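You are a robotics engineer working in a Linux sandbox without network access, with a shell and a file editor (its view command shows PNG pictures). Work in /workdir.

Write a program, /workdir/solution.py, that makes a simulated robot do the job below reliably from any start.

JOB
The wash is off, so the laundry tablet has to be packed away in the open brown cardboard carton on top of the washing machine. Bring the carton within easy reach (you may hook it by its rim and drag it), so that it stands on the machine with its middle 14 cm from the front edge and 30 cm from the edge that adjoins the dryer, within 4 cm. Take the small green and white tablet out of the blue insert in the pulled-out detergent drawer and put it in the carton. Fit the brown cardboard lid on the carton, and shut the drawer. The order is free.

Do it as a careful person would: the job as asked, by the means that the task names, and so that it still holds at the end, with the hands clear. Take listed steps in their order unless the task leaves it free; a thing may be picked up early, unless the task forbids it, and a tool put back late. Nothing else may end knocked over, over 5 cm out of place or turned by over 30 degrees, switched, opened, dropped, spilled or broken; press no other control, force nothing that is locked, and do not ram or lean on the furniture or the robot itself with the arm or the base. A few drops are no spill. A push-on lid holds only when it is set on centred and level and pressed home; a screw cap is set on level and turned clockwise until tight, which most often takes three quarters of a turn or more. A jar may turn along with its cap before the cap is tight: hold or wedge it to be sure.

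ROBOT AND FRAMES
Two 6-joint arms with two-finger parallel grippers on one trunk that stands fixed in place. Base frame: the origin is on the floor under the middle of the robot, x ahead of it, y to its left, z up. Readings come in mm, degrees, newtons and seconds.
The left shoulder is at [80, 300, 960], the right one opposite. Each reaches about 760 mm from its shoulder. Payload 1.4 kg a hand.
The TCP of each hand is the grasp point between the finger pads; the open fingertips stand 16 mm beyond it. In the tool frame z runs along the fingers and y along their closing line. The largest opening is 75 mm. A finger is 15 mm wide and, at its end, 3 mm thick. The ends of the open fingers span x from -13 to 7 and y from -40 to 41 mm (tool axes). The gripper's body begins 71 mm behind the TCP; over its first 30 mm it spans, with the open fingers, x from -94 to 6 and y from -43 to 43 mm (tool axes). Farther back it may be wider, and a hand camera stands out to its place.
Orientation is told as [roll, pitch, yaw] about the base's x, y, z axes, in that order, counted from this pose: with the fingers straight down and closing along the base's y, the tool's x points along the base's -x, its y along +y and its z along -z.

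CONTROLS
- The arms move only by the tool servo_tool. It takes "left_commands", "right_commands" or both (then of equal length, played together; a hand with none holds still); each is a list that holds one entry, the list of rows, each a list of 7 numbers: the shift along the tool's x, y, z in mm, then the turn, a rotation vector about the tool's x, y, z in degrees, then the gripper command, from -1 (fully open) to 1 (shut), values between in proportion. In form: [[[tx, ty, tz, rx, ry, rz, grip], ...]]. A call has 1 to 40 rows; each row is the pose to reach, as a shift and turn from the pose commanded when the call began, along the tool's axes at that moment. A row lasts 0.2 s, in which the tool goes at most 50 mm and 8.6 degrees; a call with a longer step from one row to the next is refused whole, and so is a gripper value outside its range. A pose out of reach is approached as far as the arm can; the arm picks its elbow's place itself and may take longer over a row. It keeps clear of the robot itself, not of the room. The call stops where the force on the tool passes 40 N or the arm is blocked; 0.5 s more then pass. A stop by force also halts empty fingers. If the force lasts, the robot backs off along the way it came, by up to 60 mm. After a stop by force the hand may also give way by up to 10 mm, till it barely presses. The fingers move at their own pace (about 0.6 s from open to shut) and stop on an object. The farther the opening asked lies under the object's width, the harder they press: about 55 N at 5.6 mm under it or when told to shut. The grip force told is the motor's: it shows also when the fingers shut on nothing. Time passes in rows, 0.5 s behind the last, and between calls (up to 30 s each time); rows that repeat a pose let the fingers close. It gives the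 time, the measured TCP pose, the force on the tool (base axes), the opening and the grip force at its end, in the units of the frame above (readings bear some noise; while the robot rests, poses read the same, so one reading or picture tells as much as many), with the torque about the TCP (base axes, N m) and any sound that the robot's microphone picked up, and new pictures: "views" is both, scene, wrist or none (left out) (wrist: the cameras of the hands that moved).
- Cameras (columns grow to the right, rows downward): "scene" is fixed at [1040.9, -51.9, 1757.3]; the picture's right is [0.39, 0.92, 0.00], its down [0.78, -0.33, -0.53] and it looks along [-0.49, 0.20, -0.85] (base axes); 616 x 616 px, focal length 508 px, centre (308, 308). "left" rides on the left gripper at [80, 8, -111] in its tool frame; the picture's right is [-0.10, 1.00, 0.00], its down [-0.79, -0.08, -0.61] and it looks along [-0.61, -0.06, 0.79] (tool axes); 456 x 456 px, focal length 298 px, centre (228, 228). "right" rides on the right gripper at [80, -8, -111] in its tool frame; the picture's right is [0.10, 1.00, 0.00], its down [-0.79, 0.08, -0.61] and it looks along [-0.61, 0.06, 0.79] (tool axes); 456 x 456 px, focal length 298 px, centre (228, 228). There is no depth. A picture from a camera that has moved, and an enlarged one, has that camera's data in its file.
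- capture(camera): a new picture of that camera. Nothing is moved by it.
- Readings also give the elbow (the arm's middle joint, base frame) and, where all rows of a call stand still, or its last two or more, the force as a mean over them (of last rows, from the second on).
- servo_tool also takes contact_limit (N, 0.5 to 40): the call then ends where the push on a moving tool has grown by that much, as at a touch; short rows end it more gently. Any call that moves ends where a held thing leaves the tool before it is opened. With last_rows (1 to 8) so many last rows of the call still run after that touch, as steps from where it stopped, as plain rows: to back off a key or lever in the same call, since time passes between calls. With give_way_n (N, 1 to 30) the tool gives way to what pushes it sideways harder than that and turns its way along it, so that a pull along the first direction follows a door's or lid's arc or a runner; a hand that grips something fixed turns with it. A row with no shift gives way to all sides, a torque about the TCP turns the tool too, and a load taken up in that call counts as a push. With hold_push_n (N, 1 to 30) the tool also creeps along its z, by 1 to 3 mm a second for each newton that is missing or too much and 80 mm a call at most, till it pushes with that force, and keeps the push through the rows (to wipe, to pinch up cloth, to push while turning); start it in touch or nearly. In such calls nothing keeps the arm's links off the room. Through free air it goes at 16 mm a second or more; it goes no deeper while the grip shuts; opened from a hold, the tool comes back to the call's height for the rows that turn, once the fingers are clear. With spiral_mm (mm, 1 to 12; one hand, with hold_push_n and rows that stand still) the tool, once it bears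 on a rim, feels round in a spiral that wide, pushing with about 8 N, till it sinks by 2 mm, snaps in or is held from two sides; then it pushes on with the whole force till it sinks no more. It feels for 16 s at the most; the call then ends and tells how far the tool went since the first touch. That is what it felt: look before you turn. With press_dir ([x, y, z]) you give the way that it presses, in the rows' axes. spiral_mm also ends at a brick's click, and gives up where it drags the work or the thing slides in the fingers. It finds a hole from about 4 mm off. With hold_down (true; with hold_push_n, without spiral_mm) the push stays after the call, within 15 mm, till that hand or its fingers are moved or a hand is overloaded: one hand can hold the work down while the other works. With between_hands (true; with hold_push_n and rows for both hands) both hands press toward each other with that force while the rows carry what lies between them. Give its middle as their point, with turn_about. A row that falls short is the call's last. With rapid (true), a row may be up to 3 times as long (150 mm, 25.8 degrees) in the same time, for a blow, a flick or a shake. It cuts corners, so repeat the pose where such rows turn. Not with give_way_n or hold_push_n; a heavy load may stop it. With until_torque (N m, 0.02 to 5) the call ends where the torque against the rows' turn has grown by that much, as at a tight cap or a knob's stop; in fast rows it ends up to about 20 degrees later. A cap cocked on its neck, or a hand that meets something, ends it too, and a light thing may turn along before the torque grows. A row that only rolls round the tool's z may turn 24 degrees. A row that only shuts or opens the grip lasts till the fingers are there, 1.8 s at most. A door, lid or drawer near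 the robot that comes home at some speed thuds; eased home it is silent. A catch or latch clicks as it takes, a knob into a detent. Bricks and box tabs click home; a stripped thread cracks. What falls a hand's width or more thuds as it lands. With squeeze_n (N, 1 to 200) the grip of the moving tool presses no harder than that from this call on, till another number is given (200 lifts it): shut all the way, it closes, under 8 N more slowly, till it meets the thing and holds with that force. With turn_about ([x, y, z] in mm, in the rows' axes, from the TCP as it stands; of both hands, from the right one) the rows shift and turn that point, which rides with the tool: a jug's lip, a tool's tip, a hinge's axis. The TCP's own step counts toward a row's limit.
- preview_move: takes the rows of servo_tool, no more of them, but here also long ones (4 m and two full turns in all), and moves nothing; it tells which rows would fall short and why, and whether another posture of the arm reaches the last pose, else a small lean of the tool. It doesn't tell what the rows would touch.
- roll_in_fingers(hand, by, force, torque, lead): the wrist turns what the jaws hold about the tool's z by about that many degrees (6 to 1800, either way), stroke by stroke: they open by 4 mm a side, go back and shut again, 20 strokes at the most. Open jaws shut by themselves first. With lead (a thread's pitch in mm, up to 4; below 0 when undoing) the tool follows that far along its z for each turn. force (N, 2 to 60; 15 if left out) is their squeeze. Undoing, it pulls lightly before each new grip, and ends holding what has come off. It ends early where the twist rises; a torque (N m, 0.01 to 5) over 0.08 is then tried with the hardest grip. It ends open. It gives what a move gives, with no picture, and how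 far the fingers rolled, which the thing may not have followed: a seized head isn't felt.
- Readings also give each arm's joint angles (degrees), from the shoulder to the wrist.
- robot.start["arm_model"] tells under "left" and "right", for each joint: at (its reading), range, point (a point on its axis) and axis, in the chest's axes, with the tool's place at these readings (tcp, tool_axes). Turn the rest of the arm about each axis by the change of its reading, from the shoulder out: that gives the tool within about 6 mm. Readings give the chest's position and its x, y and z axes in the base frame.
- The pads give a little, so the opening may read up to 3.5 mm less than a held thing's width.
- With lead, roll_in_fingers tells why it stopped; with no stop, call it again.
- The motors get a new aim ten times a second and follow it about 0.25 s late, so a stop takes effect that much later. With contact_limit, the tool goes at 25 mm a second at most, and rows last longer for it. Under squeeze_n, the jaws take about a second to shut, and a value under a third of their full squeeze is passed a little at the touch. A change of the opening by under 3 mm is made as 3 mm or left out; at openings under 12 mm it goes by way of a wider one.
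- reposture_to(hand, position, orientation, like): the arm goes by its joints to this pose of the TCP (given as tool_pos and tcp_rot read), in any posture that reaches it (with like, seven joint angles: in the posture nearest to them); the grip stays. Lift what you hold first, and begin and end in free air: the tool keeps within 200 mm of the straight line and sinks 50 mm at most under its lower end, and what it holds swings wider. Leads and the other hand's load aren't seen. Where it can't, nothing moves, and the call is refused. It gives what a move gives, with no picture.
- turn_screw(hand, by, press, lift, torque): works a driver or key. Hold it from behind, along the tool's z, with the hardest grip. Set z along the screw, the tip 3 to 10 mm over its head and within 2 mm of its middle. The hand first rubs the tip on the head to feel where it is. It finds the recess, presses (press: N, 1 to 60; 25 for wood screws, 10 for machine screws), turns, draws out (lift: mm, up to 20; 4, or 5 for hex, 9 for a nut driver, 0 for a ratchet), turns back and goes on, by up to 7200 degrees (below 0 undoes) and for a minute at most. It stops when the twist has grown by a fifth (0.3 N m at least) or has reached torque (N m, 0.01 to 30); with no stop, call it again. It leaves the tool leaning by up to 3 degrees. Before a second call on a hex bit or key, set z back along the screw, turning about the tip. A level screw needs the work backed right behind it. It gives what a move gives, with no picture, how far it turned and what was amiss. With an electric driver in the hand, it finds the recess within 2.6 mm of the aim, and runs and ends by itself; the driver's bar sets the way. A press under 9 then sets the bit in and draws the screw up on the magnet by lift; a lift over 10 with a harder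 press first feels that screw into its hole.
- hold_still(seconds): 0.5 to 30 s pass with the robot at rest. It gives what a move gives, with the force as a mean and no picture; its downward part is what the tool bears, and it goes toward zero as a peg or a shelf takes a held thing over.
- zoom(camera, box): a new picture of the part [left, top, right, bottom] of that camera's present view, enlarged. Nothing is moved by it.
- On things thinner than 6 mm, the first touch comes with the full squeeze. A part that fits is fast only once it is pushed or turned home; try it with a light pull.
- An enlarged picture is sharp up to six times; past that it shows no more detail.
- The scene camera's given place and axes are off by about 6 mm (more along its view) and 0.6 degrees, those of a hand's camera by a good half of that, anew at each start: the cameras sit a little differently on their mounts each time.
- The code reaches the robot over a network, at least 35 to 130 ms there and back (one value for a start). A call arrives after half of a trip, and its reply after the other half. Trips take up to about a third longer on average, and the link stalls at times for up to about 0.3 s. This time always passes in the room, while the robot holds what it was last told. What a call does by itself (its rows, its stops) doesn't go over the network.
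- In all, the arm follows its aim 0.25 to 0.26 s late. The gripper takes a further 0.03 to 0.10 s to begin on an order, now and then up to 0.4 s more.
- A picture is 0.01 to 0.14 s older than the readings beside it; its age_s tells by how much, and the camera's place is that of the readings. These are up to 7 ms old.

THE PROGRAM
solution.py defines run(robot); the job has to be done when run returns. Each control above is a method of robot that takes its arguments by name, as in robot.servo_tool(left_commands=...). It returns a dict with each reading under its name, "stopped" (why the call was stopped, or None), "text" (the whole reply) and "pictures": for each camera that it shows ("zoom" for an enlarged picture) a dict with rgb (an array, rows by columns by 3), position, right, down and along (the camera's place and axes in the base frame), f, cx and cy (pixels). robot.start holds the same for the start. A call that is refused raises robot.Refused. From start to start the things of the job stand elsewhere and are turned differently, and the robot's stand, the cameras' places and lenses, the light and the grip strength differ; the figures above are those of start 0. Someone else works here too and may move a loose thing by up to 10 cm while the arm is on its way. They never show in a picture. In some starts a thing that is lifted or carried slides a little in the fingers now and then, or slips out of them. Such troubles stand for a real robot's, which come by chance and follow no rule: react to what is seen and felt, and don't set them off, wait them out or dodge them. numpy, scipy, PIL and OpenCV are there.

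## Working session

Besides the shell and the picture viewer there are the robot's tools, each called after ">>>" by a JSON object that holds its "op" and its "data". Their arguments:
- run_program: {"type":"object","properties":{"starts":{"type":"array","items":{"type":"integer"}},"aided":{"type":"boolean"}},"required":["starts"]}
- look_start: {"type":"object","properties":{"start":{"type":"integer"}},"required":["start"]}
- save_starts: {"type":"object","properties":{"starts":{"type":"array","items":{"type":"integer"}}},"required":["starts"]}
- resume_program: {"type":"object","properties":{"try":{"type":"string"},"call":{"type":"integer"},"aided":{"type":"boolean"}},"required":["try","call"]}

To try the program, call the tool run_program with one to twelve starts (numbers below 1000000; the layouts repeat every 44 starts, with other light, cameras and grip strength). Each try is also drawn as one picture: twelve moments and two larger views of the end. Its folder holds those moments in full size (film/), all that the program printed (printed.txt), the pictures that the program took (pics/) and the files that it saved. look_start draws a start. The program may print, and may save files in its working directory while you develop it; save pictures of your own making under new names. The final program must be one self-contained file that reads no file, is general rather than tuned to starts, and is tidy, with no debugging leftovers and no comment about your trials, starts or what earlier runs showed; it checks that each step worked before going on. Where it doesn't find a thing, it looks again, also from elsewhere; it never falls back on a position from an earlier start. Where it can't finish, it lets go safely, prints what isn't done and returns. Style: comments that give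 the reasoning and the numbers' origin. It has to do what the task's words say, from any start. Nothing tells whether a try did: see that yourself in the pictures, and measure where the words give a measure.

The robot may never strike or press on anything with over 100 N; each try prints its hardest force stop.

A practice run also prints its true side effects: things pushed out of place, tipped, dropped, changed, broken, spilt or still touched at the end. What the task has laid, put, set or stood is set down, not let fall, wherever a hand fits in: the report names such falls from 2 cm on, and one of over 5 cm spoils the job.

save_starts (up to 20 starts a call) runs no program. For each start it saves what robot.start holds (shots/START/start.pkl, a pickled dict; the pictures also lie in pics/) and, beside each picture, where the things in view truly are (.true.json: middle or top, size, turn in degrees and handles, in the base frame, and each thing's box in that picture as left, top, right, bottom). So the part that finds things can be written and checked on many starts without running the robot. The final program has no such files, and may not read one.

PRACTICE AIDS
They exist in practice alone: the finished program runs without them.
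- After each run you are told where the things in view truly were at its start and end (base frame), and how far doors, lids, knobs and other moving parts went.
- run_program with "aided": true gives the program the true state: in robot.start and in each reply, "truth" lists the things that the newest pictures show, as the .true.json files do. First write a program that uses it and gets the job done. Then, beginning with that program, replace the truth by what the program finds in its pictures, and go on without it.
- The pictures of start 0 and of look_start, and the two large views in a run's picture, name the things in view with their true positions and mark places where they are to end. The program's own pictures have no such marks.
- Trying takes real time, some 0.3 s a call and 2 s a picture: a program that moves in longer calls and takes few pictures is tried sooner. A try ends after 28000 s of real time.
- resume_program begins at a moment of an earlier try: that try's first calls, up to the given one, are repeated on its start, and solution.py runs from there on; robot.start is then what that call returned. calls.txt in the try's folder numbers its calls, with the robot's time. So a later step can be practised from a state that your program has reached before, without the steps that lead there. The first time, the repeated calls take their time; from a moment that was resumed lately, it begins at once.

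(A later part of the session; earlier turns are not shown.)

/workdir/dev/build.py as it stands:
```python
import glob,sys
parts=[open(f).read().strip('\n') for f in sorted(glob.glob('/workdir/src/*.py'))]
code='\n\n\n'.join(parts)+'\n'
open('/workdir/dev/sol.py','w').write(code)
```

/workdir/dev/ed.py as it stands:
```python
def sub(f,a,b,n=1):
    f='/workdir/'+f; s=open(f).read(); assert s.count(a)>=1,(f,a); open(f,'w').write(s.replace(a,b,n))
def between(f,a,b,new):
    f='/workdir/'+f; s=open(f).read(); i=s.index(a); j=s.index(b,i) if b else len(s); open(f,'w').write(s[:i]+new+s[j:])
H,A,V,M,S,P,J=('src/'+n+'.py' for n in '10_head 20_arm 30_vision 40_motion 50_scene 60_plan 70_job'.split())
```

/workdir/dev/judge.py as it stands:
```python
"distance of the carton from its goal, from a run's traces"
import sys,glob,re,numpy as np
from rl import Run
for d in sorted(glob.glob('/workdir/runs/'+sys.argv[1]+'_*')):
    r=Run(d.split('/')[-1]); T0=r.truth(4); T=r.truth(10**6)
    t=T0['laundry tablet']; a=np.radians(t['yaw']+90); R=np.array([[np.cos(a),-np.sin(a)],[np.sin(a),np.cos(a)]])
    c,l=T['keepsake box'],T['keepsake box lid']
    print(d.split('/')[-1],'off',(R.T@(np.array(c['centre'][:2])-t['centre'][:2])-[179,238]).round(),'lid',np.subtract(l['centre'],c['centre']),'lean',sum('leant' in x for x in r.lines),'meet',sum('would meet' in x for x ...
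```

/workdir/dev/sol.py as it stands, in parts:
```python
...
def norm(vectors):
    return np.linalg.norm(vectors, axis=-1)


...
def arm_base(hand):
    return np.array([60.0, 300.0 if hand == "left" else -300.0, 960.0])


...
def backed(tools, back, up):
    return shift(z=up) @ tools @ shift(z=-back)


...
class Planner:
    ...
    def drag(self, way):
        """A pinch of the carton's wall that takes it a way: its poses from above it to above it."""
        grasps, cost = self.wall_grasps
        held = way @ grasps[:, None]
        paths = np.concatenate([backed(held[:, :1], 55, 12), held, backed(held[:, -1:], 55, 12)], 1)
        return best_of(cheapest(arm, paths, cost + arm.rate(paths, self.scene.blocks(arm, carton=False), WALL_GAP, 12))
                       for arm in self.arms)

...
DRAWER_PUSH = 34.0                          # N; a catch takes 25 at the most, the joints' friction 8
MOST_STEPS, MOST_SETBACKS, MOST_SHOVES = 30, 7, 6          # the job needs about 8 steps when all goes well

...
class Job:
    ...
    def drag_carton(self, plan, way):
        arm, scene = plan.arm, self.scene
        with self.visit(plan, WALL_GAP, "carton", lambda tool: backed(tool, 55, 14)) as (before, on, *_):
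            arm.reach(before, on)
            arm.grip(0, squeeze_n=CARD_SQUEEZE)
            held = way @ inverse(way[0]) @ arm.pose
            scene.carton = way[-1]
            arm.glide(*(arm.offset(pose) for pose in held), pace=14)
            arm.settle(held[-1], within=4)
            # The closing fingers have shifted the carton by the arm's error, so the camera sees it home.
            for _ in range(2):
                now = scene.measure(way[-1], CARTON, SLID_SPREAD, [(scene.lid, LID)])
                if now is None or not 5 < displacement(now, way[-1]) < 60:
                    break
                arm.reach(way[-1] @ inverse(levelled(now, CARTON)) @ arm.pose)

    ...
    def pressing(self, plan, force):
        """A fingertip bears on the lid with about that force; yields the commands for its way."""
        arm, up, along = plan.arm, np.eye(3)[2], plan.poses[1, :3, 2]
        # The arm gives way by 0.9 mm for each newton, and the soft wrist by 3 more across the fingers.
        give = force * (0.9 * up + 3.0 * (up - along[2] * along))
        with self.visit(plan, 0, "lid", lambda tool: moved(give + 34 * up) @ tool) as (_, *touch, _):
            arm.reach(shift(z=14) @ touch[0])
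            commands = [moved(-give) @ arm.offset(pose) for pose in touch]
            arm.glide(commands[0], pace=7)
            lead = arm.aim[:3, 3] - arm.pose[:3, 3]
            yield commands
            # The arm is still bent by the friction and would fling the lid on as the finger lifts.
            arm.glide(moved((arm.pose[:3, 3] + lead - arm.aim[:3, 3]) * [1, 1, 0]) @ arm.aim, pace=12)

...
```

```bash
cd /workdir/runs/027_start73; cut -c1-200 notes.txt; grep -n "stopped\|force" trace.txt | cut -c1-260 | head
```

```text
[10] C(252,469,68) L(30,435,-77) carton[-2.7, 2.7, 0.0, 0.3] lid[-1.9, 2.0, 0.5, 0.4] tablet[1.5, 1.8, 0.0, 0.1] -> pack_tablet left c9 dip88 0s
fix insert 0.76 [ 5.  1. -1.]
tablet off [-1.5 -2.9  0. ] True
fix carton 0.69 [-6. 13. 19.]
[35] C(251,469,68) L(30,435,-77) carton[-2.5, 3.1, 0.0, 0.3] lid[-1.9, 2.0, 0.5, 0.5] -> shut_drawer right c12 dip0 0s
fix drawer 0.9 [-10.  -0.   7.]
drawer -12.6 [ -0.7 -18.3   7. ]
[63] C(251,469,68) L(30,435,-77) carton[-2.4, 3.0, 0.0, 0.3] lid[-1.9, 2.1, 0.5, 0.4] -> slide_lid left c4 dip78 to (-10,124,-77) 0s
fix lid 0.96 [-4. 15.  4.]
[83] C(251,469,68) L(-9,123,-77) carton[-2.5, 3.1, 0.0, 0.3] lid[-0.4, 1.3, 0.5, -0.1] -> drag_carton left c12 dip21 to (179,215,-37) 0s
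Setback: the carton has been moved
[91] C(256,481,68) L(-10,123,-77) carton[-3.0, 3.0, 0.0, 0.2] lid[-0.5, 1.3, 0.5, -0.2] -> drag_carton left c11 dip21 to (179,215,-37) 0s
Setback: something holds the hand back
[102] C(261,482,70) L(-10,123,-77) carton[-2.9, 3.3, 0.0, 0.6] lid[-0.4, 1.3, 0.5, -0.2] -> drag_carton left c2 dip45 to (204,295,-58) 0s
fix carton 1.0 [ 0. 14. 16.]
[119] C(187,306,-59) L(-10,123,-77) carton[-2.1, 2.1, 0.0, -0.5] lid[-0.4, 1.3, 0.5, -0.1] -> drag_carton left c1 dip63 to (175,239,-29) 0s
fix carton 1.0 [ 3. 14. 10.]
[142] C(176,238,-29) L(-10,123,-77) carton[-1.0, 2.6, 0.0, 0.1] lid[-0.6, 1.3, 0.5, -0.2] -> put_lid_on left c21 dip12 0s
fix lid 0.97 [ 2. -4. -1.]
held change [  7.1 -13.    0.2   0.5   1.4  -0.5]
[165] C(176,237,-29) L(169,196,-25) carton[0.3, 2.0, 0.0, 0.1] lid[3.2, 1.9, 1.5, 0.1] -> nudge_lid left c4 dip34 0s
fix lid 1.0 [-14.   3. -10.]
stroke 47 [ 20. -16.  61.] 13.0
stroke 24 [16.  1. 56.] 1.4
[181] C(177,239,-30) L(192,231,-43) carton[0.4, 2.2, 0.0, 0.2] lid[0.9, 1.4, -2.1, 0.3] -> nudge_lid left c13 dip34 0s
fix lid 0.89 [-3. 15. 11.]
stroke 9 [17.  1. 57.] 1.4
stroke 9 [16.  1. 57.] 1.4
stroke 9 [17. -2. 57.] 1.5
stroke 8 [16. -7. 55.] 1.4
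stroke 8 [ 23. -16.  63.] 12.9
[203] C(176,238,-29) L(189,212,-36) carton[-0.4, 2.2, 0.0, -0.5] lid[6.3, 0.5, 7.0, 0.4] -> nudge_lid left c3 dip4 0s
fix lid 0.45 [-3.  9. 19.]
stroke 25 [ 23. -16.  64.] 12.8
stroke 24 [15. -3. 59.] 12.2
stroke 11 [12.  2. 46.] 7.2
[220] C(179,242,-27) L(190,238,-27) carton[0.2, 2.0, 0.0, -0.1] lid[0.4, 1.8, -2.2, -0.2] -> slide_lid left c6 dip52 to (21,396,-27) 0s
fix lid 1.0 [ 6. 10. -3.]
[237] C(8,399,-29) L(18,394,-30) carton[-0.4, 1.3, 0.0, -0.4] lid[0.5, 1.6, 0.1, 0.3] -> nudge_lid left c13 dip34 0s
fix lid 0.99 [-13.   2.  -5.]
[250] C(8,400,-29) L(10,398,-30) carton[-0.6, 1.3, 0.0, -0.3] lid[0.9, 1.1, -0.0, 0.5] -> press_lid left c0 dip78 0s
fix lid 0.96 [-3. 12.  5.]
Setback: stopped in row 3 (left hand): the force on the tool passed its limit at 40 N (the readings are from after the stop); the commanded pose is now the measured one
[262] C(8,400,-29) L(10,398,-30) carton[-0.5, 1.3, 0.0, -0.3] lid[1.0, 2.1, 0.1, 0.5] -> press_lid left c1 dip65 0s
fix lid 0.96 [-3. 12.  7.]
[275] C(8,400,-29) L(10,398,-30) carton[-0.5, 1.3, 0.0, -0.3] lid[1.5, 0.6, 2.0, 0.2] -> slide_lid left c1 dip65 to (179,238,-29) 0s
fix lid 0.97 [-10.  14.   4.]
[299] C(182,250,-23) L(183,247,-23) carton[0.0, 2.4, 0.0, -0.5] lid[0.7, 1.4, -1.1, -0.4] -> None  0s
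Done.
300:258 press_lid.pressing.glide.play l x4 t343.9 [185.4, 613.5, 972.8] [0.0, -11.5, 66.9] F[-0.1, 0.3, 0.7] gap 0.0 0.1 stopped in row 3 (left hand): the force on the tool passed its limit at 40 N (the readings are from after the stop); the commanded pose is 
302:# Setback: stopped in row 3 (left hand): the force on the tool passed its limit at 40 N (the readings are from after the stop); the commanded pose is now the measured one
```

```bash
cd /workdir/dev; cat > e1.py <<'EOF'
from ed import *
sub(P,"np.concatenate([backed(held[:, :1], 55, 12), held, backed(held[:, -1:], 55, 12)], 1)","np.concatenate([backed(held[:, :1], 40, 35), held, backed(held[:, -1:], 40, 35)], 1)")
sub(J,"lambda tool: backed(tool, 55, 14))","lambda tool: backed(tool, 40, 35))")
sub(J,"""        # The arm gives way by 0.9 mm for each newton, and the soft wrist by 3 more across the fingers.
        give = force * (0.9 * up + 3.0 * (up - along[2] * along))
""","""        # Far out the arm gives way by 0.9 mm a newton, and the soft wrist by 3 more across the fingers.
        lever = np.clip(norm((plan.poses[1, :3, 3] - arm_base(arm.hand))[:2]) / 480, 0.7, 1)
        give = force * (0.9 * lever ** 2 * up + 3.0 * (up - along[2] * along))
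""")
sub(J,"MOST_STEPS, MOST_SETBACKS, MOST_SHOVES = 30, 7, 6 ","MOST_STEPS, MOST_SETBACKS, MOST_SHOVES = 40, 9, 6 ")
EOF
python3 e1.py; python3 build.py; (OMP_NUM_THREADS=1 python3 plansim.py 'range(0,44,2)' > ps0.txt 2>&1 &  OMP_NUM_THREADS=1 python3 plansim.py 'range(1,44,2)' > ps1.txt 2>&1; wait); cat ps0.txt ps1.txt | sort -n | awk -F'|' '{split($1,a," "); split($NF,b," "); printf "%s:%d:%s%s ", a[1], NF-1, b[1],b[3]}'
```

```text
0:6:LIDc35 1:6:LIDc8 2:6:LIDc4 3:6:LIDc12 4:6:LIDc6 5:7:LIDc2 6:8:LIDc31 7:7:LIDc8 8:5:LIDc6 9:6:LIDc10 10:5:LIDc10 11:6:LIDc11 12:5:LIDc7 13:7:LIDc9 14:5:LIDc9 15:11:LIDc14 16:6:LIDc13 17:7:LIDc14 18:5:LIDc11 19:7:LIDc5 20:6:LIDc5 21:7:LIDc31 22:6:LIDc24 23:5:LIDc44 24:5:LIDc28 25:7:LIDc9 26:6:LIDc6 27:5:LIDc119 28:6:LIDc15 29:5:LIDc75 30:7:LIDc7 31:5:LIDc12 32:5:LIDc14 33:5:LIDc49 34:5:LIDc27 35:5:LIDc13 36:6:LIDc35 37:5:LIDc9 38:7:LIDc9 39:5:LIDc5 40:7:LIDc7 41:6:LIDc10 42:6:LIDc6 43:6:LIDc12 
```

>>> {"op": "run_program", "data": {"starts": [53,71,77,74,50,103], "aided": true}}

```text
start 53: the program ran to its end; ended at 314 s after 206 calls; force stops 0; side effects: none; picture: runs/028_start53/film.png
truly, at the start (base frame, mm): keepsake box middle [769.0, 377.0, 898.0], turned -8.0 degrees; laundry tablet middle [504.0, 42.0, 754.0], turned -90.0 degrees; keepsake box lid middle [476.0, 352.0, 862.0], turned 175.0 degrees; washing machine detergent drawer middle [504.0, 17.0, 763.0], slid to 170.0 (shut 0.0, open 170.0); detergent insert middle [504.0, 42.0, 766.0], turned 0.0 degrees; washing machine programme dial middle [682.0, 119.0, 779.0], turned to 0.0 degrees (shut 0.0, open 300.0)
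truly, at the end (base frame, mm): keepsake box middle [673.0, 296.0, 898.0], turned -19.0 degrees; keepsake box lid middle [672.0, 298.0, 936.0], turned 161.0 degrees; washing machine detergent drawer middle [504.0, 187.0, 763.0], slid to 0.0 (shut 0.0, open 170.0)
truly, parts that move: washing machine detergent drawer slides from 0 (shut) to 170 (open) mm: 170 at the start, -0 to 170 on the way, 0 at the end; washing machine programme dial turns from 0 (shut) to 300 (open) degrees: 0 at the start, 0 to 0 on the way, 0 at the end; washing machine start key slides from 0 (shut) to 2 (open) mm: -0 at the start, -0 to -0 on the way, -0 at the end; washing machine power key slides from 0 (shut) to 2 (open) mm: -0 at the start, -0 to -0 on the way, -0 at the end; washing machine door turns from 0 (shut) to 125 (open) degrees: 0 at the start, 0 to 0 on the way, 0 at the end
drag10 drag27 pack48 shut71 slide96 drag113 put135 nudge166 slide178 <the finger has slipped on the lid> press192 end206 <Done.>

start 71: the program ran to its end; ended at 292 s after 189 calls; force stops 0; side effects: none; picture: runs/028_start71/film.png
truly, at the start (base frame, mm): keepsake box middle [317.0, 736.0, 898.0], turned 117.0 degrees; washing machine top top [375.0, 672.0, 850.0], turned -45.0 degrees; laundry tablet middle [468.0, 315.0, 754.0], turned -45.0 degrees; keepsake box lid middle [214.0, 539.0, 862.0], turned -54.0 degrees; washing machine detergent drawer middle [486.0, 297.0, 763.0], slid to 170.0 (shut 0.0, open 170.0)
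truly, at the end (base frame, mm): keepsake box middle [433.0, 615.0, 898.0], turned 165.0 degrees; keepsake box lid middle [431.0, 614.0, 936.0], turned -15.0 degrees; washing machine detergent drawer middle [366.0, 418.0, 763.0], slid to -0.0 (shut 0.0, open 170.0)
truly, parts that move: washing machine detergent drawer slides from 0 (shut) to 170 (open) mm: 170 at the start, -0 to 170 on the way, -0 at the end; washing machine programme dial turns from 0 (shut) to 300 (open) degrees: 0 at the start, 0 to 0 on the way, 0 at the end; washing machine door turns from 0 (shut) to 125 (open) degrees: 0 at the start, 0 to 0 on the way, 0 at the end; washing machine start key slides from 0 (shut) to 2 (open) mm: -0 at the start, -0 to -0 on the way, -0 at the end; washing machine power key slides from 0 (shut) to 2 (open) mm: -0 at the start, -0 to -0 on the way, -0 at the end; tumble dryer programme dial turns from 0 (shut) to 210 (open) degrees: 0 at the start, 0 to 0 on the way, 0 at the end
pack10 shut36 slide71 <the lid has been moved> slide79 drag100 put121 nudge144 press160 slide173 <the finger has slipped on the lid> end189 <Done.>

start 77: the program ran to its end; ended at 421 s after 272 calls; force stops 0; side effects: cufflink box lid is still touched; picture: runs/028_start77/film.png
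truly, at the start (base frame, mm): keepsake box middle [676.0, 278.0, 898.0], turned 102.0 degrees; washing machine top top [590.0, 260.0, 850.0], turned -90.0 degrees; laundry tablet middle [404.0, -58.0, 754.0], turned -90.0 degrees; keepsake box lid middle [479.0, 400.0, 862.0], turned -101.0 degrees; washing machine detergent drawer middle [404.0, -83.0, 763.0], slid to 170.0 (shut 0.0, open 170.0); detergent insert middle [404.0, -58.0, 766.0], turned 0.0 degrees; washing machine programme dial middle [582.0, 19.0, 779.0], turned to 0.0 degrees (shut 0.0, open 300.0)
truly, at the end (base frame, mm): keepsake box middle [579.0, 180.0, 898.0], turned 85.0 degrees; washing machine top top [590.0, 260.0, 850.0], turned -90.0 degrees; laundry tablet middle [586.0, 161.0, 862.0], turned -95.0 degrees; keepsake box lid middle [161.0, -511.0, 1073.0], turned 54.0 degrees; washing machine detergent drawer middle [404.0, 87.0, 763.0], slid to -0.0 (shut 0.0, open 170.0)
truly, parts that move: washing machine detergent drawer slides from 0 (shut) to 170 (open) mm: 170 at the start, -0 to 170 on the way, -0 at the end; washing machine programme dial turns from 0 (shut) to 300 (open) degrees: 0 at the start, 0 to 0 on the way, 0 at the end; washing machine start key slides from 0 (shut) to 2 (open) mm: -0 at the start, -0 to -0 on the way, -0 at the end; washing machine power key slides from 0 (shut) to 2 (open) mm: -0 at the start, -0 to -0 on the way, -0 at the end; washing machine door turns from 0 (shut) to 125 (open) degrees: 0 at the start, 0 to 0 on the way, 0 at the end
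drag10 pack37 shut64 slide86 <the finger has slipped on the lid> slide105 put122 <the fingers missed> slide139 put157 <the fingers missed> slide173 <the finger has slipped on the lid> put188 <the fingers missed> drag206 slide224 put243 <stopped in row 7 (right hand): the held thing left the tool; the commanded pose is now the> <the carton and the lid aren't both to be seen> <the carton and the lid aren't both to be seen> <the carton and the lid aren't both to be seen> <Not done: the lid isn't home>

start 74: the program ran to its end; ended at 246 s after 169 calls; force stops 0; side effects: none; picture: runs/028_start74/film.png
truly, at the start (base frame, mm): keepsake box middle [748.0, 348.0, 898.0], turned -136.0 degrees; washing machine top top [590.0, 260.0, 850.0], turned -90.0 degrees; laundry tablet middle [404.0, -58.0, 754.0], turned -90.0 degrees; keepsake box lid middle [405.0, 319.0, 862.0], turned 146.0 degrees; washing machine detergent drawer middle [404.0, -83.0, 763.0], slid to 170.0 (shut 0.0, open 170.0); detergent insert middle [404.0, -58.0, 766.0], turned 0.0 degrees; washing machine programme dial middle [582.0, 19.0, 779.0], turned to 0.0 degrees (shut 0.0, open 300.0)
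truly, at the end (base frame, mm): keepsake box middle [598.0, 178.0, 898.0], turned 149.0 degrees; washing machine top top [590.0, 260.0, 850.0], turned -90.0 degrees; keepsake box lid middle [599.0, 179.0, 936.0], turned 148.0 degrees; washing machine detergent drawer middle [404.0, 87.0, 763.0], slid to -0.0 (shut 0.0, open 170.0)
truly, parts that move: washing machine detergent drawer slides from 0 (shut) to 170 (open) mm: 170 at the start, -0 to 170 on the way, -0 at the end; washing machine programme dial turns from 0 (shut) to 300 (open) degrees: 0 at the start, 0 to 0 on the way, 0 at the end; washing machine start key slides from 0 (shut) to 2 (open) mm: -0 at the start, -0 to -0 on the way, -0 at the end; washing machine power key slides from 0 (shut) to 2 (open) mm: -0 at the start, -0 to -0 on the way, -0 at the end; washing machine door turns from 0 (shut) to 125 (open) degrees: 0 at the start, 0 to 0 on the way, 0 at the end
drag10 pack29 shut59 drag82 put106 nudge135 press153 end169 <Done.>

start 50: the program ran to its end; ended at 323 s after 219 calls; force stops 0; side effects: none; picture: runs/028_start50/film.png
truly, at the start (base frame, mm): keepsake box middle [732.0, 395.0, 898.0], turned -19.0 degrees; washing machine top top [590.0, 260.0, 850.0], turned -90.0 degrees; laundry tablet middle [404.0, -58.0, 754.0], turned -90.0 degrees; keepsake box lid middle [411.0, 251.0, 862.0], turned 13.0 degrees; washing machine detergent drawer middle [404.0, -83.0, 763.0], slid to 170.0 (shut 0.0, open 170.0); detergent insert middle [404.0, -58.0, 766.0], turned 0.0 degrees; washing machine programme dial middle [582.0, 19.0, 779.0], turned to 0.0 degrees (shut 0.0, open 300.0)
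truly, at the end (base frame, mm): keepsake box middle [589.0, 177.0, 898.0], turned -46.0 degrees; keepsake box lid middle [590.0, 177.0, 936.0], turned -46.0 degrees; washing machine detergent drawer middle [404.0, 87.0, 763.0], slid to -0.0 (shut 0.0, open 170.0)
truly, parts that move: washing machine detergent drawer slides from 0 (shut) to 170 (open) mm: 170 at the start, -0 to 170 on the way, -0 at the end; washing machine programme dial turns from 0 (shut) to 300 (open) degrees: 0 at the start, 0 to 0 on the way, 0 at the end; washing machine start key slides from 0 (shut) to 2 (open) mm: -0 at the start, -0 to -0 on the way, -0 at the end; washing machine power key slides from 0 (shut) to 2 (open) mm: -0 at the start, -0 to -0 on the way, -0 at the end; washing machine door turns from 0 (shut) to 125 (open) degrees: 0 at the start, 0 to 0 on the way, 0 at the end
drag10 pack32 shut63 slide87 <the lid has been moved> slide95 drag120 put144 nudge170 nudge185 press204 end219 <Done.>

start 103: the program ran to its end; ended at 264 s after 170 calls; force stops 0; side effects: none; picture: runs/028_start103/film.png
truly, at the start (base frame, mm): keepsake box middle [588.0, -461.0, 898.0], turned 132.0 degrees; washing machine top top [686.0, -318.0, 850.0], turned 135.0 degrees; laundry tablet middle [593.0, 38.0, 754.0], turned 135.0 degrees; keepsake box lid middle [718.0, -112.0, 862.0], turned 103.0 degrees; washing machine detergent drawer middle [575.0, 56.0, 763.0], slid to 170.0 (shut 0.0, open 170.0); tumble dryer programme dial middle [170.0, -464.0, 779.0], turned to 0.0 degrees (shut 0.0, open 210.0); laundry soap bar middle [403.0, -346.0, 864.0], turned 135.0 degrees; detergent insert middle [593.0, 38.0, 766.0], turned -135.0 degrees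; tumble dryer cord middle [569.0, -769.0, 781.0]; tumble dryer door middle [74.0, -550.0, 510.0], turned to 0.0 degrees (shut 0.0, open 125.0); tumble dryer plug middle [583.0, -781.0, 1080.0], turned -135.0 degrees; washing machine cord middle [648.0, -703.0, 777.0]
truly, at the end (base frame, mm): keepsake box middle [631.0, -263.0, 898.0], turned 130.0 degrees; keepsake box lid middle [632.0, -263.0, 936.0], turned 130.0 degrees; washing machine detergent drawer middle [695.0, -64.0, 763.0], slid to 0.0 (shut 0.0, open 170.0); tumble dryer programme dial middle [170.0, -464.0, 779.0], turned to 0.0 degrees (shut 0.0, open 210.0); laundry soap bar middle [403.0, -346.0, 864.0], turned 135.0 degrees
truly, parts that move: washing machine detergent drawer slides from 0 (shut) to 170 (open) mm: 170 at the start, -0 to 170 on the way, 0 at the end; tumble dryer programme dial turns from 0 (shut) to 210 (open) degrees: 0 at the start, 0 to 0 on the way, 0 at the end; tumble dryer door turns from 0 (shut) to 125 (open) degrees: 0 at the start, 0 to 0 on the way, 0 at the end; washing machine programme dial turns from 0 (shut) to 300 (open) degrees: 0 at the start, 0 to 0 on the way, 0 at the end; washing machine door turns from 0 (shut) to 125 (open) degrees: 0 at the start, 0 to 0 on the way, 0 at the end; washing machine power key slides from 0 (shut) to 2 (open) mm: -0 at the start, -0 to -0 on the way, -0 at the end; washing machine start key slides from 0 (shut) to 2 (open) mm: -0 at the start, -0 to -0 on the way, -0 at the end
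slide10 pack29 shut59 slide77 drag96 put113 nudge140 press157 end170 <Done.>
```

```bash
cd /workdir/dev; python3 judge.py 028; cd ../runs/028_start77; cut -c1-220 notes.txt; sed -n '/^12[2-9] /,/^139 /p' trace.txt | cut -c1-230
```

```text
028_start103 off [7. 2.] lid [ 1.  0. 38.] lean 0 meet 0 thud 1
028_start50 off [ 6. -3.] lid [ 1.  0. 38.] lean 0 meet 0 thud 1
028_start53 off [-10.  16.] lid [-1.  2. 38.] lean 0 meet 0 thud 1
028_start71 off [ 8. -1.] lid [-2. -1. 38.] lean 0 meet 0 thud 0
028_start74 off [15. -2.] lid [ 1.  1. 38.] lean 0 meet 0 thud 1
028_start77 off [-4.  0.] lid [-418. -691.  175.] lean 0 meet 0 thud 1
[10] C(272,338,-79) L(74,458,79) carton[0.3, 4.3, 0.0, -0.5] lid[-0.4, 2.0, 0.5, -0.3] tablet[1.4, 0.1, 0.0, -0.3] -> drag_carton left c2 dip33 to (165,241,41) 0s
fix carton 0.96 [-0. -4.  8.]
[37] C(162,244,41) L(74,459,79) carton[-0.4, 3.8, 0.0, 0.1] lid[-0.1, 3.6, 0.5, 0.2] tablet[1.4, -0.2, 0.0, -0.1] -> pack_tablet left c10 dip76 0s
fix insert 0.69 [ 1. -3. -2.]
tablet off [-3.8 -3.   0. ] True
fix carton 0.9 [-3. -3. 10.]
[64] C(162,243,41) L(74,460,79) carton[-0.4, 3.7, 0.0, 0.1] lid[-0.2, 3.9, 0.5, 0.2] -> shut_drawer right c6 dip30 0s
fix drawer 0.93 [ -4. -11.   1.]
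drawer -9.9 [ -9.2 -18.3   9.3]
[86] C(162,244,41) L(74,460,79) carton[-0.5, 3.9, 0.0, 0.1] lid[-0.2, 4.0, 0.5, 0.2] -> slide_lid left c0 dip78 to (-67,250,79) 2s
fix lid 0.94 [ 0. -3.  6.]
Setback: the finger has slipped on the lid
[105] C(162,244,41) L(-60,254,80) carton[-0.5, 4.2, 0.0, 0.1] lid[2.1, 0.0, 0.5, 0.3] -> slide_lid left c0 dip78 to (-57,340,80) 2s
fix lid 1.0 [-7. -5.  4.]
[122] C(162,243,41) L(-57,341,80) carton[-0.4, 3.8, 0.0, 0.1] lid[-1.5, 3.5, 0.5, -0.1] -> put_lid_on right c34 dip12 2s
fix lid 1.0 [-21.  13.  -3.]
Setback: the fingers missed
[139] C(162,244,41) L(-53,344,81) carton[-0.5, 4.0, 0.0, 0.1] lid[-1.2, 4.4, 0.5, 0.4] -> slide_lid left c0 dip78 to (-57,220,81) 2s
fix lid 0.99 [-0. -6.  4.]
[157] C(162,244,41) L(-57,221,82) carton[-0.6, 4.3, 0.0, 0.0] lid[-2.4, 4.4, 0.5, -0.0] -> put_lid_on right c30 dip12 2s
fix lid 1.0 [-19.  11.  -6.]
Setback: the fingers missed
[173] C(162,244,41) L(-51,225,83) carton[-0.5, 4.2, 0.0, 0.1] lid[-2.1, 4.1, 0.5, 0.5] -> slide_lid left c1 dip78 to (-67,310,83) 2s
fix lid 1.0 [-3. -7.  5.]
Setback: the finger has slipped on the lid
[188] C(162,244,41) L(-64,302,84) carton[-0.4, 3.9, 0.0, 0.1] lid[-1.7, 4.5, 0.5, -0.4] -> put_lid_on right c38 dip12 2s
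fix lid 0.99 [-22.  12.  -4.]
Setback: the fingers missed
[206] C(162,244,41) L(-59,300,84) carton[-0.5, 4.1, 0.0, 0.0] lid[0.4, -0.1, 0.5, -0.7] -> drag_carton left c2 dip51 to (165,241,86) 2s
fix carton 1.0 [-4. -8.  7.]
[224] C(171,241,83) L(-62,306,85) carton[-0.7, 4.4, 0.0, -0.5] lid[-2.3, 5.7, 0.5, -0.2] -> slide_lid left c1 dip65 to (-10,154,85) 2s
fix lid 1.0 [-1. -8.  5.]
[243] C(171,241,83) L(-8,150,86) carton[-0.8, 4.7, 0.0, -0.5] lid[-1.0, 3.6, 0.5, -0.4] -> put_lid_on right c5 dip12 2s
fix lid 0.99 [-3.  0.  7.]
Setback: stopped in row 7 (right hand): the held thing left the tool; the commanded pose is now the measured one
Setback: the carton and the lid aren't both to be seen
Setback: the carton and the lid aren't both to be seen
Setback: the carton and the lid aren't both to be seen
Not done: the lid isn't home
122 survey.<genexpr>.find_apart.measure.close_view 
# [122] C(162,243,41) L(-57,341,80) carton[-0.4, 3.8, 0.0, 0.1] lid[-1.5, 3.5, 0.5, -0.1] -> put_lid_on right c34 dip12 2s
123 put_lid_on.approach.grip.play r x1 t175.0 [302.2, -299.3, 1012.3] [0.3, -14.4, 0.1] F[-1.2, 0.5, -2.1] gap 61.7 0.0  
124 put_lid_on.approach.travel.play r x27 t181.0 [281.6, 151.5, 931.6] [-78.3, 0.1, -175.7] F[1.3, -0.2, 3.1] gap 61.7 0.0  
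125 put_lid_on.approach.stands_still.measure.close_view 
126 put_lid_on.approach.settle.glide.play r x1 t182.0 [279.3, 151.3, 925.9] [-77.9, -0.1, -175.2] F[-1.0, -1.1, 4.6] gap 61.7 0.1  
127 put_lid_on.approach.hand_view 
# fix lid 1.0 [-21.  13.  -3.]
128 put_lid_on.reach.glide.play r x4 t183.8 [256.7, 164.4, 921.1] [-78.0, 0.1, -174.5] F[-0.1, -1.4, 2.0] gap 61.7 0.1  
129 put_lid_on.take.reach.glide.play r x7 t185.8 [255.9, 167.5, 869.8] [-77.5, -0.1, -175.0] F[-0.8, -2.0, 3.8] gap 61.7 0.1  
130 put_lid_on.take.reach.settle.glide.play r x1 t186.6 [257.1, 169.8, 870.9] [-78.2, 0.1, -175.0] F[-0.3, -4.3, 5.4] gap 61.7 0.0  
131 put_lid_on.take.reach.glide.play r x6 t188.5 [254.1, 213.3, 867.1] [-78.8, 0.4, -175.3] F[-1.5, -3.7, 0.9] gap 61.7 0.1  
132 put_lid_on.take.reach.settle.glide.play r x1 t189.3 [254.3, 214.0, 861.1] [-78.1, 0.0, -175.2] F[-0.3, -1.1, 0.5] gap 61.7 0.1  
133 put_lid_on.take.grip.play r x1 t193.8 [253.7, 214.1, 858.8] [-77.6, -0.5, -175.1] F[-0.4, -1.7, 2.3] gap 0.0 6.8   lid ([353.0, 284.0, 862.0], -99.0, 0)
134 put_lid_on.take.grip.play r x1 t195.0 [253.8, 214.0, 858.8] [-77.6, -0.5, -175.2] F[0.3, -2.4, 1.3] gap 62.4 0.0  
135 put_lid_on.take.glide.play r x5 t196.6 [255.5, 171.8, 865.5] [-77.9, -0.5, -175.2] F[1.5, 2.9, -6.7] gap 62.4 0.1  
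# Setback: the fingers missed
136 stand_back.travel.play r x29 t203.2 [301.2, -298.0, 1012.3] [0.3, -14.9, -0.1] F[0.6, 1.2, -0.9] gap 62.4 0.1  
137 survey.wide_view 
138 survey.<genexpr>.find_apart.measure.close_view 
139 survey.<genexpr>.find_apart.measure.close_view 
```

View /workdir/runs/028_start77/film.png

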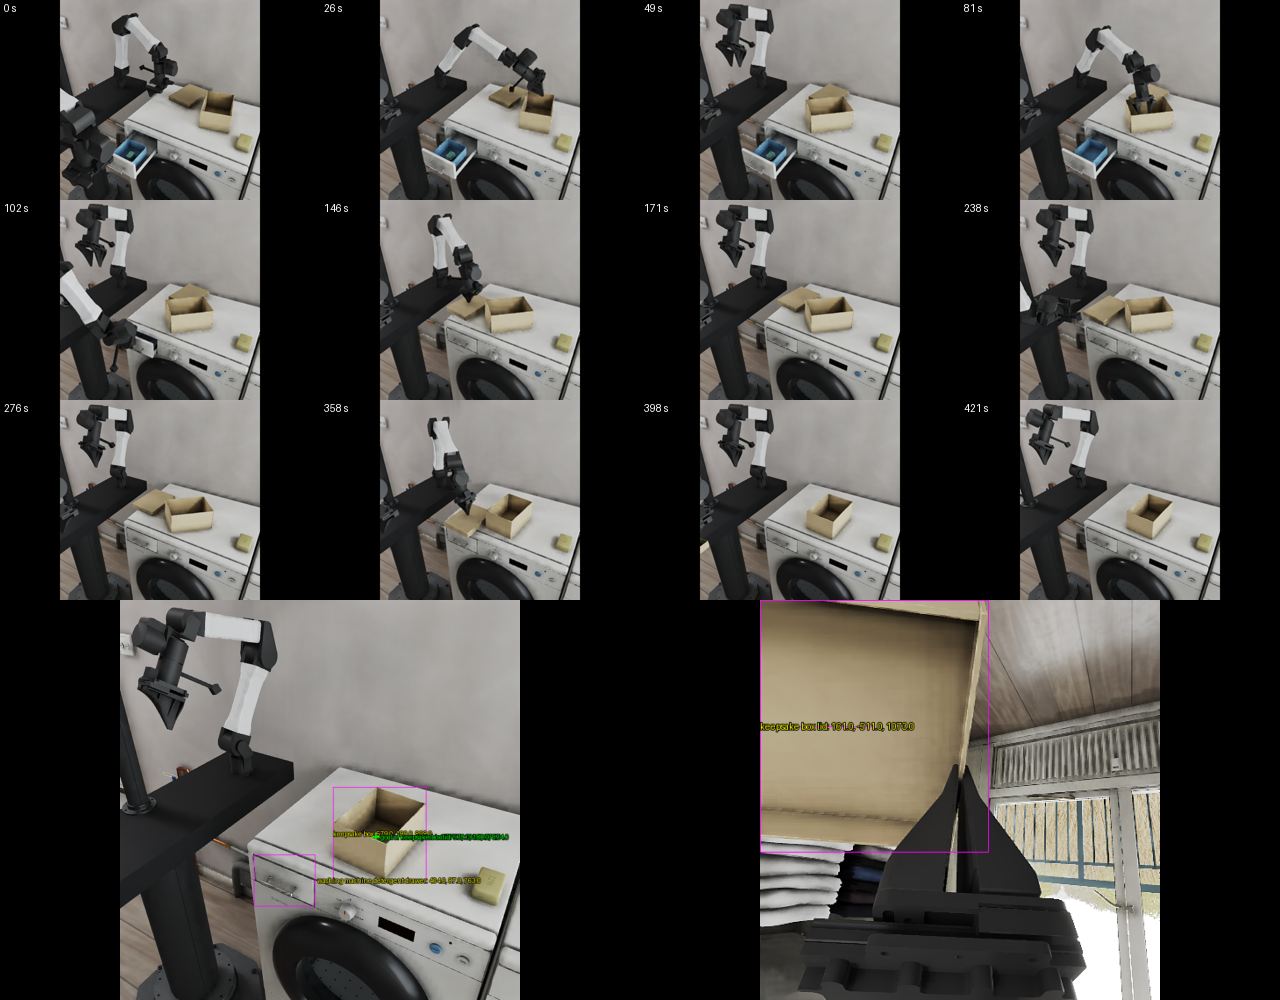

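```bash
cd /workdir/runs/028_start77; sed -n '/^244 /,/^266 /p' trace.txt | cut -c1-250; sed -n '/^162 /,/^169 /p' trace.txt | cut -c1-200; ls pics | sed -n '/^1[23]/p' | tr '\n' ' '; cat /workdir/dev/rl.py
```

```text
244 put_lid_on.approach.grip.play r x1 t370.0 [302.8, -299.8, 1015.2] [0.2, -14.8, 0.2] F[3.8, 0.2, 1.7] gap 61.7 0.1  
245 put_lid_on.approach.travel.play r x17 t374.1 [377.3, -50.0, 928.0] [77.7, -0.5, -20.1] F[1.5, -0.3, 1.6] gap 61.7 0.0  
246 put_lid_on.approach.stands_still.measure.close_view 
247 put_lid_on.approach.settle.glide.play r x1 t375.1 [374.7, -49.1, 926.8] [78.4, -0.1, -19.5] F[0.0, -2.3, 2.2] gap 61.7 0.1  
248 put_lid_on.approach.hand_view 
# fix lid 0.99 [-3.  0.  7.]
249 put_lid_on.reach.glide.play r x1 t376.3 [369.0, -48.1, 925.9] [77.6, 0.9, -19.1] F[1.0, 0.6, -5.7] gap 61.7 0.1  
250 put_lid_on.reach.settle.glide.play r x1 t377.1 [368.9, -48.2, 931.8] [77.9, 0.5, -19.2] F[0.9, 0.1, -5.5] gap 61.7 0.0  
251 put_lid_on.take.reach.glide.play r x7 t379.1 [371.0, -43.4, 886.5] [78.2, -0.3, -18.9] F[-1.6, -2.5, 3.2] gap 61.7 0.0  
252 put_lid_on.take.reach.settle.glide.play r x1 t380.0 [372.9, -43.5, 882.3] [78.1, -0.2, -19.4] F[-1.5, -1.5, 2.2] gap 61.7 0.0  
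253 put_lid_on.take.reach.glide.play r x6 t381.8 [388.4, -2.4, 873.1] [78.2, -0.4, -19.6] F[-3.4, -3.0, 3.5] gap 61.7 0.1  
254 put_lid_on.take.grip.play r x1 t384.9 [389.3, -1.8, 874.3] [78.2, 0.1, -19.7] F[-1.4, -1.6, 3.8] gap 29.0 17.0   lid ([398.0, 92.0, 863.0], -95.0, 0)
255 put_lid_on.take.glide.play r x9 t387.6 [387.5, -3.5, 947.9] [77.1, 0.7, -19.9] F[0.4, 0.2, -1.4] gap 24.2 17.7   lid ([395.0, 90.0, 914.0], -94.0, 14)
256 put_lid_on.take.settle.glide.play r x1 t388.5 [389.0, -2.2, 955.1] [77.7, 0.1, -19.8] F[0.5, 0.1, -5.4] gap 24.2 17.5   lid ([397.0, 91.0, 921.0], -94.0, 14)
257 put_lid_on.measure_held.close_view  lid ([397.0, 91.0, 922.0], -94.0, 14)
258 put_lid_on.hold_lid_over_carton.travel.play r x14 t391.9 [420.6, 14.4, 1057.3] [90.2, -5.8, -20.0] F[0.2, 0.8, 1.2] gap 8.6 15.4 stopped in row 7 (right hand): the held thing left the tool; the commanded pose is now the measured one ['stopped in 
# Setback: stopped in row 7 (right hand): the held thing left the tool; the commanded pose is now the measured one
259 stand_back.end_errand.glide.play r x2 t393.5 [420.5, 14.0, 1065.9] [91.0, -5.9, -19.6] F[0.3, 0.0, 3.2] gap 2.2 24.9   lid ([435.0, 25.0, 958.0], 153.0, 92)
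260 stand_back.travel.play r x17 t397.6 [302.2, -298.7, 1010.5] [-0.7, -15.0, 0.1] F[-0.6, 0.6, -2.9] gap 2.2 21.2   lid ([304.0, -399.0, 1001.0], 95.0, 177)
261 survey.wide_view 
262 survey.<genexpr>.find_covered.measure_covered.close_view  tablet ([586.0, 161.0, 862.0], -95.0, 0)
# Setback: the carton and the lid aren't both to be seen
263 stand_back.travel.play l x7 t401.3 [84.1, 164.3, 923.0] [-0.2, 8.8, -79.6] F[-0.5, -0.7, 1.6] gap 0.7 0.0   lid ([305.0, -399.0, 1000.0], 95.0, 177)
264 stand_back.travel.play r x4 t402.7 [288.8, -382.8, 1011.8] [-0.9, -15.2, -19.7] F[1.2, 1.6, -0.4] gap 1.9 19.9   lid ([257.0, -476.0, 998.0], 75.0, 175)
265 survey.wide_view 
266 survey.<genexpr>.find_covered.measure_covered.close_view 
162 put_lid_on.approach.hand_view 
# fix lid 1.0 [-19.  11.  -6.]
163 put_lid_on.reach.glide.play r x3 t238.3 [262.9, 39.8, 920.5] [-77.9, 0.4, -172.2] F[1.6, -0.7, 3.5] gap 62.4 0.0  
164 put_lid_on.take.reach.glide.play r x7 t240.4 [261.9, 42.8, 866.8] [-77.9, -0.3, -172.8] F[-0.8, -2.0, 4.4] gap 62.4 0.0  
165 put_lid_on.take.reach.settle.glide.play r x1 t241.2 [264.5, 45.0, 868.9] [-78.3, 0.1, -172.8] F[-0.8, -1.5, 1.0] gap 62.4 0.0  
166 put_lid_on.take.reach.glide.play r x6 t243.1 [259.7, 86.9, 858.7] [-78.0, -0.1, -173.2] F[0.8, -2.1, 3.4] gap 62.4 0.1  
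167 put_lid_on.take.grip.play r x1 t247.5 [260.5, 88.4, 859.0] [-78.0, 0.0, -173.4] F[0.1, -0.8, -1.9] gap 0.0 44.5   lid ([356.0, 165.0, 862.0], -97.0, 0)
168 put_lid_on.take.grip.play r x1 t248.8 [259.7, 88.9, 859.1] [-78.0, 0.0, -173.3] F[0.4, -0.6, 2.1] gap 61.9 0.1  
169 put_lid_on.take.glide.play r x5 t250.4 [265.1, 46.4, 865.3] [-77.8, -0.3, -173.6] F[-0.9, 2.3, -3.7] gap 61.9 0.0  
120_zoom.json 120_zoom.png 123_scene.json 123_scene.png 124_zoom.json 124_zoom.png 125_zoom.json 125_zoom.png 128_zoom.json 128_zoom.png 130_left.json 130_left.png 135_zoom.json 135_zoom.png 137_zoom.json 137_zoom.png "helpers to replay run logs"
import sys,pickle,glob,re
sys.path.insert(0,'/workdir/dev')
from sol import *
import viz
np.set_printoptions(linewidth=200,suppress=True,precision=2)
class Run:
    def __init__(s,name):
        s.d='/workdir/runs/'+name; s.log=pickle.load(open(s.d+'/log.pkl','rb')); s.lines=open(s.d+'/trace.txt').read().split('\n')
    def calls(s,w): return [int(l.split()[0]) for l in s.lines if w in l]
    def pic(s,k): return list(s.log[k-1][2]['pictures'].values())[0]
    def truth(s,k):
        T={}
        for n,_,r in s.log[:k]:
            for t in r.get('truth') or []: T[t['name']]=t
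        return T
    def scene(s,k,upto=None):
        "a scene whose robot replays the log from call k on; the machine is located as in the run"
        run=s
        class R:
            class Refused(Exception): pass
            n=k-1
            def capture(r,camera): r.n+=1; return run.log[r.n-1][2]
            def zoom(r,camera,box): r.n+=1; return run.log[r.n-1][2]
        def readings(k): return next(r for n,_,r in s.log[:k][::-1] if 'left_tool_pos' in r and n=='servo_tool')
        r=R(); r.start=dict(readings(k)); r.start['pictures']=viz.load(0)[0]['pictures']
        l=Link(r); sc=Scene(l,{h:Arm(l,h) for h in HANDS})
        c=s.calls('locate.wide')[-1]; r.n=c-1; l.readings=readings(c); sc.locate()
        r.n=k-1; l.readings=readings(k)
        return sc
```

```bash
cd /workdir/dev; cat viz.py | head -40; sed -n '/^def fit_box(/,/^def find_machine/p' ../src/30_vision.py | head -120
```

```text
import numpy as np, cv2, pickle
from kin import *
def proj(c,P):
    d=np.asarray(P,float)-c['position']; z=d@c['along']
    return np.stack([c['cx']+c['f']*(d@c['right'])/z,c['cy']+c['f']*(d@c['down'])/z],-1),z
def box_edges(cen,size,yaw):
    s=np.array(size)/2; R=rz(yaw); E=[]
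    for ax in range(3):
        for a in(-1,1):
            for b in(-1,1):
                v=np.zeros(3); v[(ax+1)%3]=a; v[(ax+2)%3]=b; u=np.zeros(3); u[ax]=1
                E.append([cen+R@((v-u)*s),cen+R@((v+u)*s)])
    return E
def draw(im,c,E,col=(255,0,0),sc=1):
    for a,b in E:
        P=np.linspace(a,b,20); uv,z=proj(c,P); uv=uv[z>20]
        if len(uv)>1: cv2.polylines(im,[np.round((uv*sc-0.5)*16).clip(-1e6,1e6).astype(np.int32)],False,col,1,cv2.LINE_AA,4)
def truth_overlay(c,truth):
    im=c['rgb'].copy()
    for t in truth:
        if 'size' in t and 'centre' in t: draw(im,c,box_edges(np.array(t['centre']),t['size'],t['yaw']))
    return im
def grid(ims,out,n=3,sz=None):
    sz=sz or max(i.shape[0] for i in ims)
    ims=[cv2.resize(i,(sz,sz),interpolation=cv2.INTER_AREA if i.shape[0]>sz else cv2.INTER_CUBIC) for i in ims]
    while len(ims)%n: ims.append(ims[0]*0)
    cv2.imwrite(out,np.vstack([np.hstack(ims[k:k+n]) for k in range(0,len(ims),n)])[...,::-1])
import json
def load(i):
    s=pickle.load(open(f'/workdir/shots/{i}/start.pkl','rb'))
    T={t['name']:t for t in json.load(open(f'/workdir/shots/{i}/pics/000_scene.true.json'))['things']}
    return s,T
def fit_box(view, guess, size, spread, others=(), behind=(), seen=None, pivot=(0, 0, 0), look=TAN_EDGE):
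    """Fits a box.  Others may hide it; what is behind it only spoils the contrast.

    The spread counts about a pivot in the box's frame, and the edges in sight are those of the
    pose seen.  Gives the pose, the share of these that bear it out, and the share in sight.
    """
    seen = guess if seen is None else seen
    ends, side, crease = box_sight(view.eye, seen, size)
    middles = view.pixels(ends.mean(1))

    def over(boxes):
        mask = np.zeros(view.cover.shape, np.float32)
        for box in boxes:
            mask[view.outline(*box)] = 1
        return sample(cv2.dilate(mask, np.ones((7, 7))), middles) > 0

    local, faint = placed(inverse(seen), ends), over(behind)
    level, foot = np.abs(local[:, 1, 2] - local[:, 0, 2]) < 1, local[:, 0, 2] < 1 - size[2] / 2
    local[crease, :, :2] *= 1 - 2 * BEVEL / size[:2]
    looks = np.where(((side == 0) | faint)[:, None], ANY_EDGE, np.outer(side, look))
    wanted = ((side != 0) | (crease & level)) & ~(faint & level & foot)
    used = wanted & view.shows(ends).all(1) & ~over(others)
    if used.sum() < 6:
        return guess, 0.0, 0.0
    frame, local = guess @ moved(pivot), local[used] - pivot
    step, support = fit_edges(view, lambda x: view.pixels(placed(nudged(frame, x), local)), looks[used], spread)
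    return nudged(frame, step) @ inverse(moved(pivot)), support.mean(), used.sum() / wanted.sum()


def fit_box_loosely(view, guess, size, spread, pivot, steps, **options):
    """Fits a box that may be so far off that it shows other edges than its guess would.

    The fit starts from several steps aside and is run again with the edges that then show.  Of
    fits that are borne out alike, the nearest is taken.  Gives the pose and its support.
    """
    fits = []
    for start in moved(steps) @ guess:
        seen = fit_box(view, start, size, spread, pivot=pivot, **options)[0]
        pose, support, _ = fit_box(view, start, size, spread, seen=seen, pivot=pivot, **options)
        off = step_between(guess @ moved(pivot), pose @ moved(pivot))
        fits.append((support - norm(off[:3]) / 250 - norm(off[3:]) / 200, pose, support))
    return max(fits, key=lambda fit: fit[0])[1:]


def search_box(view, machine, size, others=(), strict=1.0):
    """The likeliest poses of an upright tan box anywhere on the machine's top, the best first."""
    vote = view.cardboard(strict)
    for box in others:
        vote[view.outline(*box)] = 0
    x, y = combinations(np.arange(LEFT - 10, RIGHT + 60, 10.0), np.arange(FRONT, BACK + 20, 10.0))
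    spots = placed(machine, np.stack([x, y, 0 * x + TOP + size[2] / 2], -1))
    spots = spots[sample(vote, view.pixels(spots)) >= 0]
    if not len(spots):
        return []
    index, yaw = combinations(np.arange(len(spots)), np.arange(0, 180, 7.5))
    poses = standing(*spots[index].T, yaw)
    body = np.stack(combinations(*[np.linspace(-0.42, 0.42, n) for n in (5, 4, 2)]), -1) * size
    score = np.nan_to_num(sample(vote, view.pixels(placed(poses, body)))).mean(-1)
    keep = np.argsort(-score)[:2500]
    poses, score = poses[keep], score[keep]
    ends, side, _ = box_sight(view.eye, poses, size)
    ends = view.pixels(ends)
    inward = edge_normals(ends) * side[..., None] * 7 * view.focal / view.depth(poses[0, :3, 3])
    inside, outside = (np.nan_to_num(sample(vote, ends.mean(-2) + sign * inward)) for sign in (1, -1))
    score = score + ((inside - outside) * (side != 0)).sum(-1) / (side != 0).sum(-1)
    found = []
    for pose in poses[np.argsort(-score)[:200]]:
        if all(norm(pose[:3, 3] - other[:3, 3]) > 25 or abs(wrapped(yaw_of(pose) - yaw_of(other), 180)) > 20
               for other in found):
            found.append(pose)
    return found[:4]


def machine_edges(eye):
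    """Edge pieces of the machine and the open drawer, and their looks, for an eye in its frame.

    Seen from above, each edge has its bright or blue side to the right.
    """
    h = INSERT_HALF
    lines = [((LEFT, BACK, 849), (RIGHT, BACK, 849), BRIGHT_EDGE),
             ((RIGHT, 118, 848), (LEFT, 118, 848), BRIGHT_EDGE),        # the groove behind the fascia
             ((LEFT, 113, 846), (RIGHT, 113, 846), BRIGHT_EDGE),
             ((RIGHT, BACK, 846), (RIGHT, 120, 846), BRIGHT_EDGE),
             ((486, 120, 848), (486, 520, 848), BRIGHT_EDGE),           # the dryer's edge
             ((-PANEL_HALF, -71, 818), (PANEL_HALF, -71, 818), BRIGHT_EDGE)]
    if eye[0] > LEFT:
        lines.append(((LEFT, 120, 850), (LEFT, BACK, 850), BRIGHT_EDGE))
    ring = [(-h, -h), (-h, h), (h, h), (h, -h)]
    for a, b in zip(ring, ring[1:] + ring[:1]):
        out = np.add(a, b) / (2 * h)
        if out @ eye[:2] < h:               # the rim is the insert's outline on its far sides
            lines.append(((*(0.85 * np.array(a) + 0.15 * h * out), INSERT_RIM),
                          (*(0.85 * np.array(b) + 0.15 * h * out), INSERT_RIM), BLUE_EDGE))
    cuts = [pieces(a, b, 35) for a, b, _ in lines]
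    return np.concatenate(cuts), np.array([line[2] for line, cut in zip(lines, cuts) for _ in cut], float)


def robot_edges(eye):
    """The outline of the robot's beam and posts, which are darker than the room."""
    ends, side, _ = box_sight(eye, *block(*BEAM))
    cuts = [np.where(side[:, None, None] > 0, ends, ends[:, ::-1])[side != 0]]
    for x, radius, low, high in POSTS:
        across = np.cross([x, 0, 0] - eye, [0, 0, 1])
        across *= radius / norm(across)
        cuts += [pieces([x, 0, low] - across, [x, 0, high] - across),
                 pieces([x, 0, high] + across, [x, 0, low] + across)]
    ends = np.concatenate(cuts)
    return ends, np.tile(-np.array(BRIGHT_EDGE), (len(ends), 1))


def find_machine(view):
```

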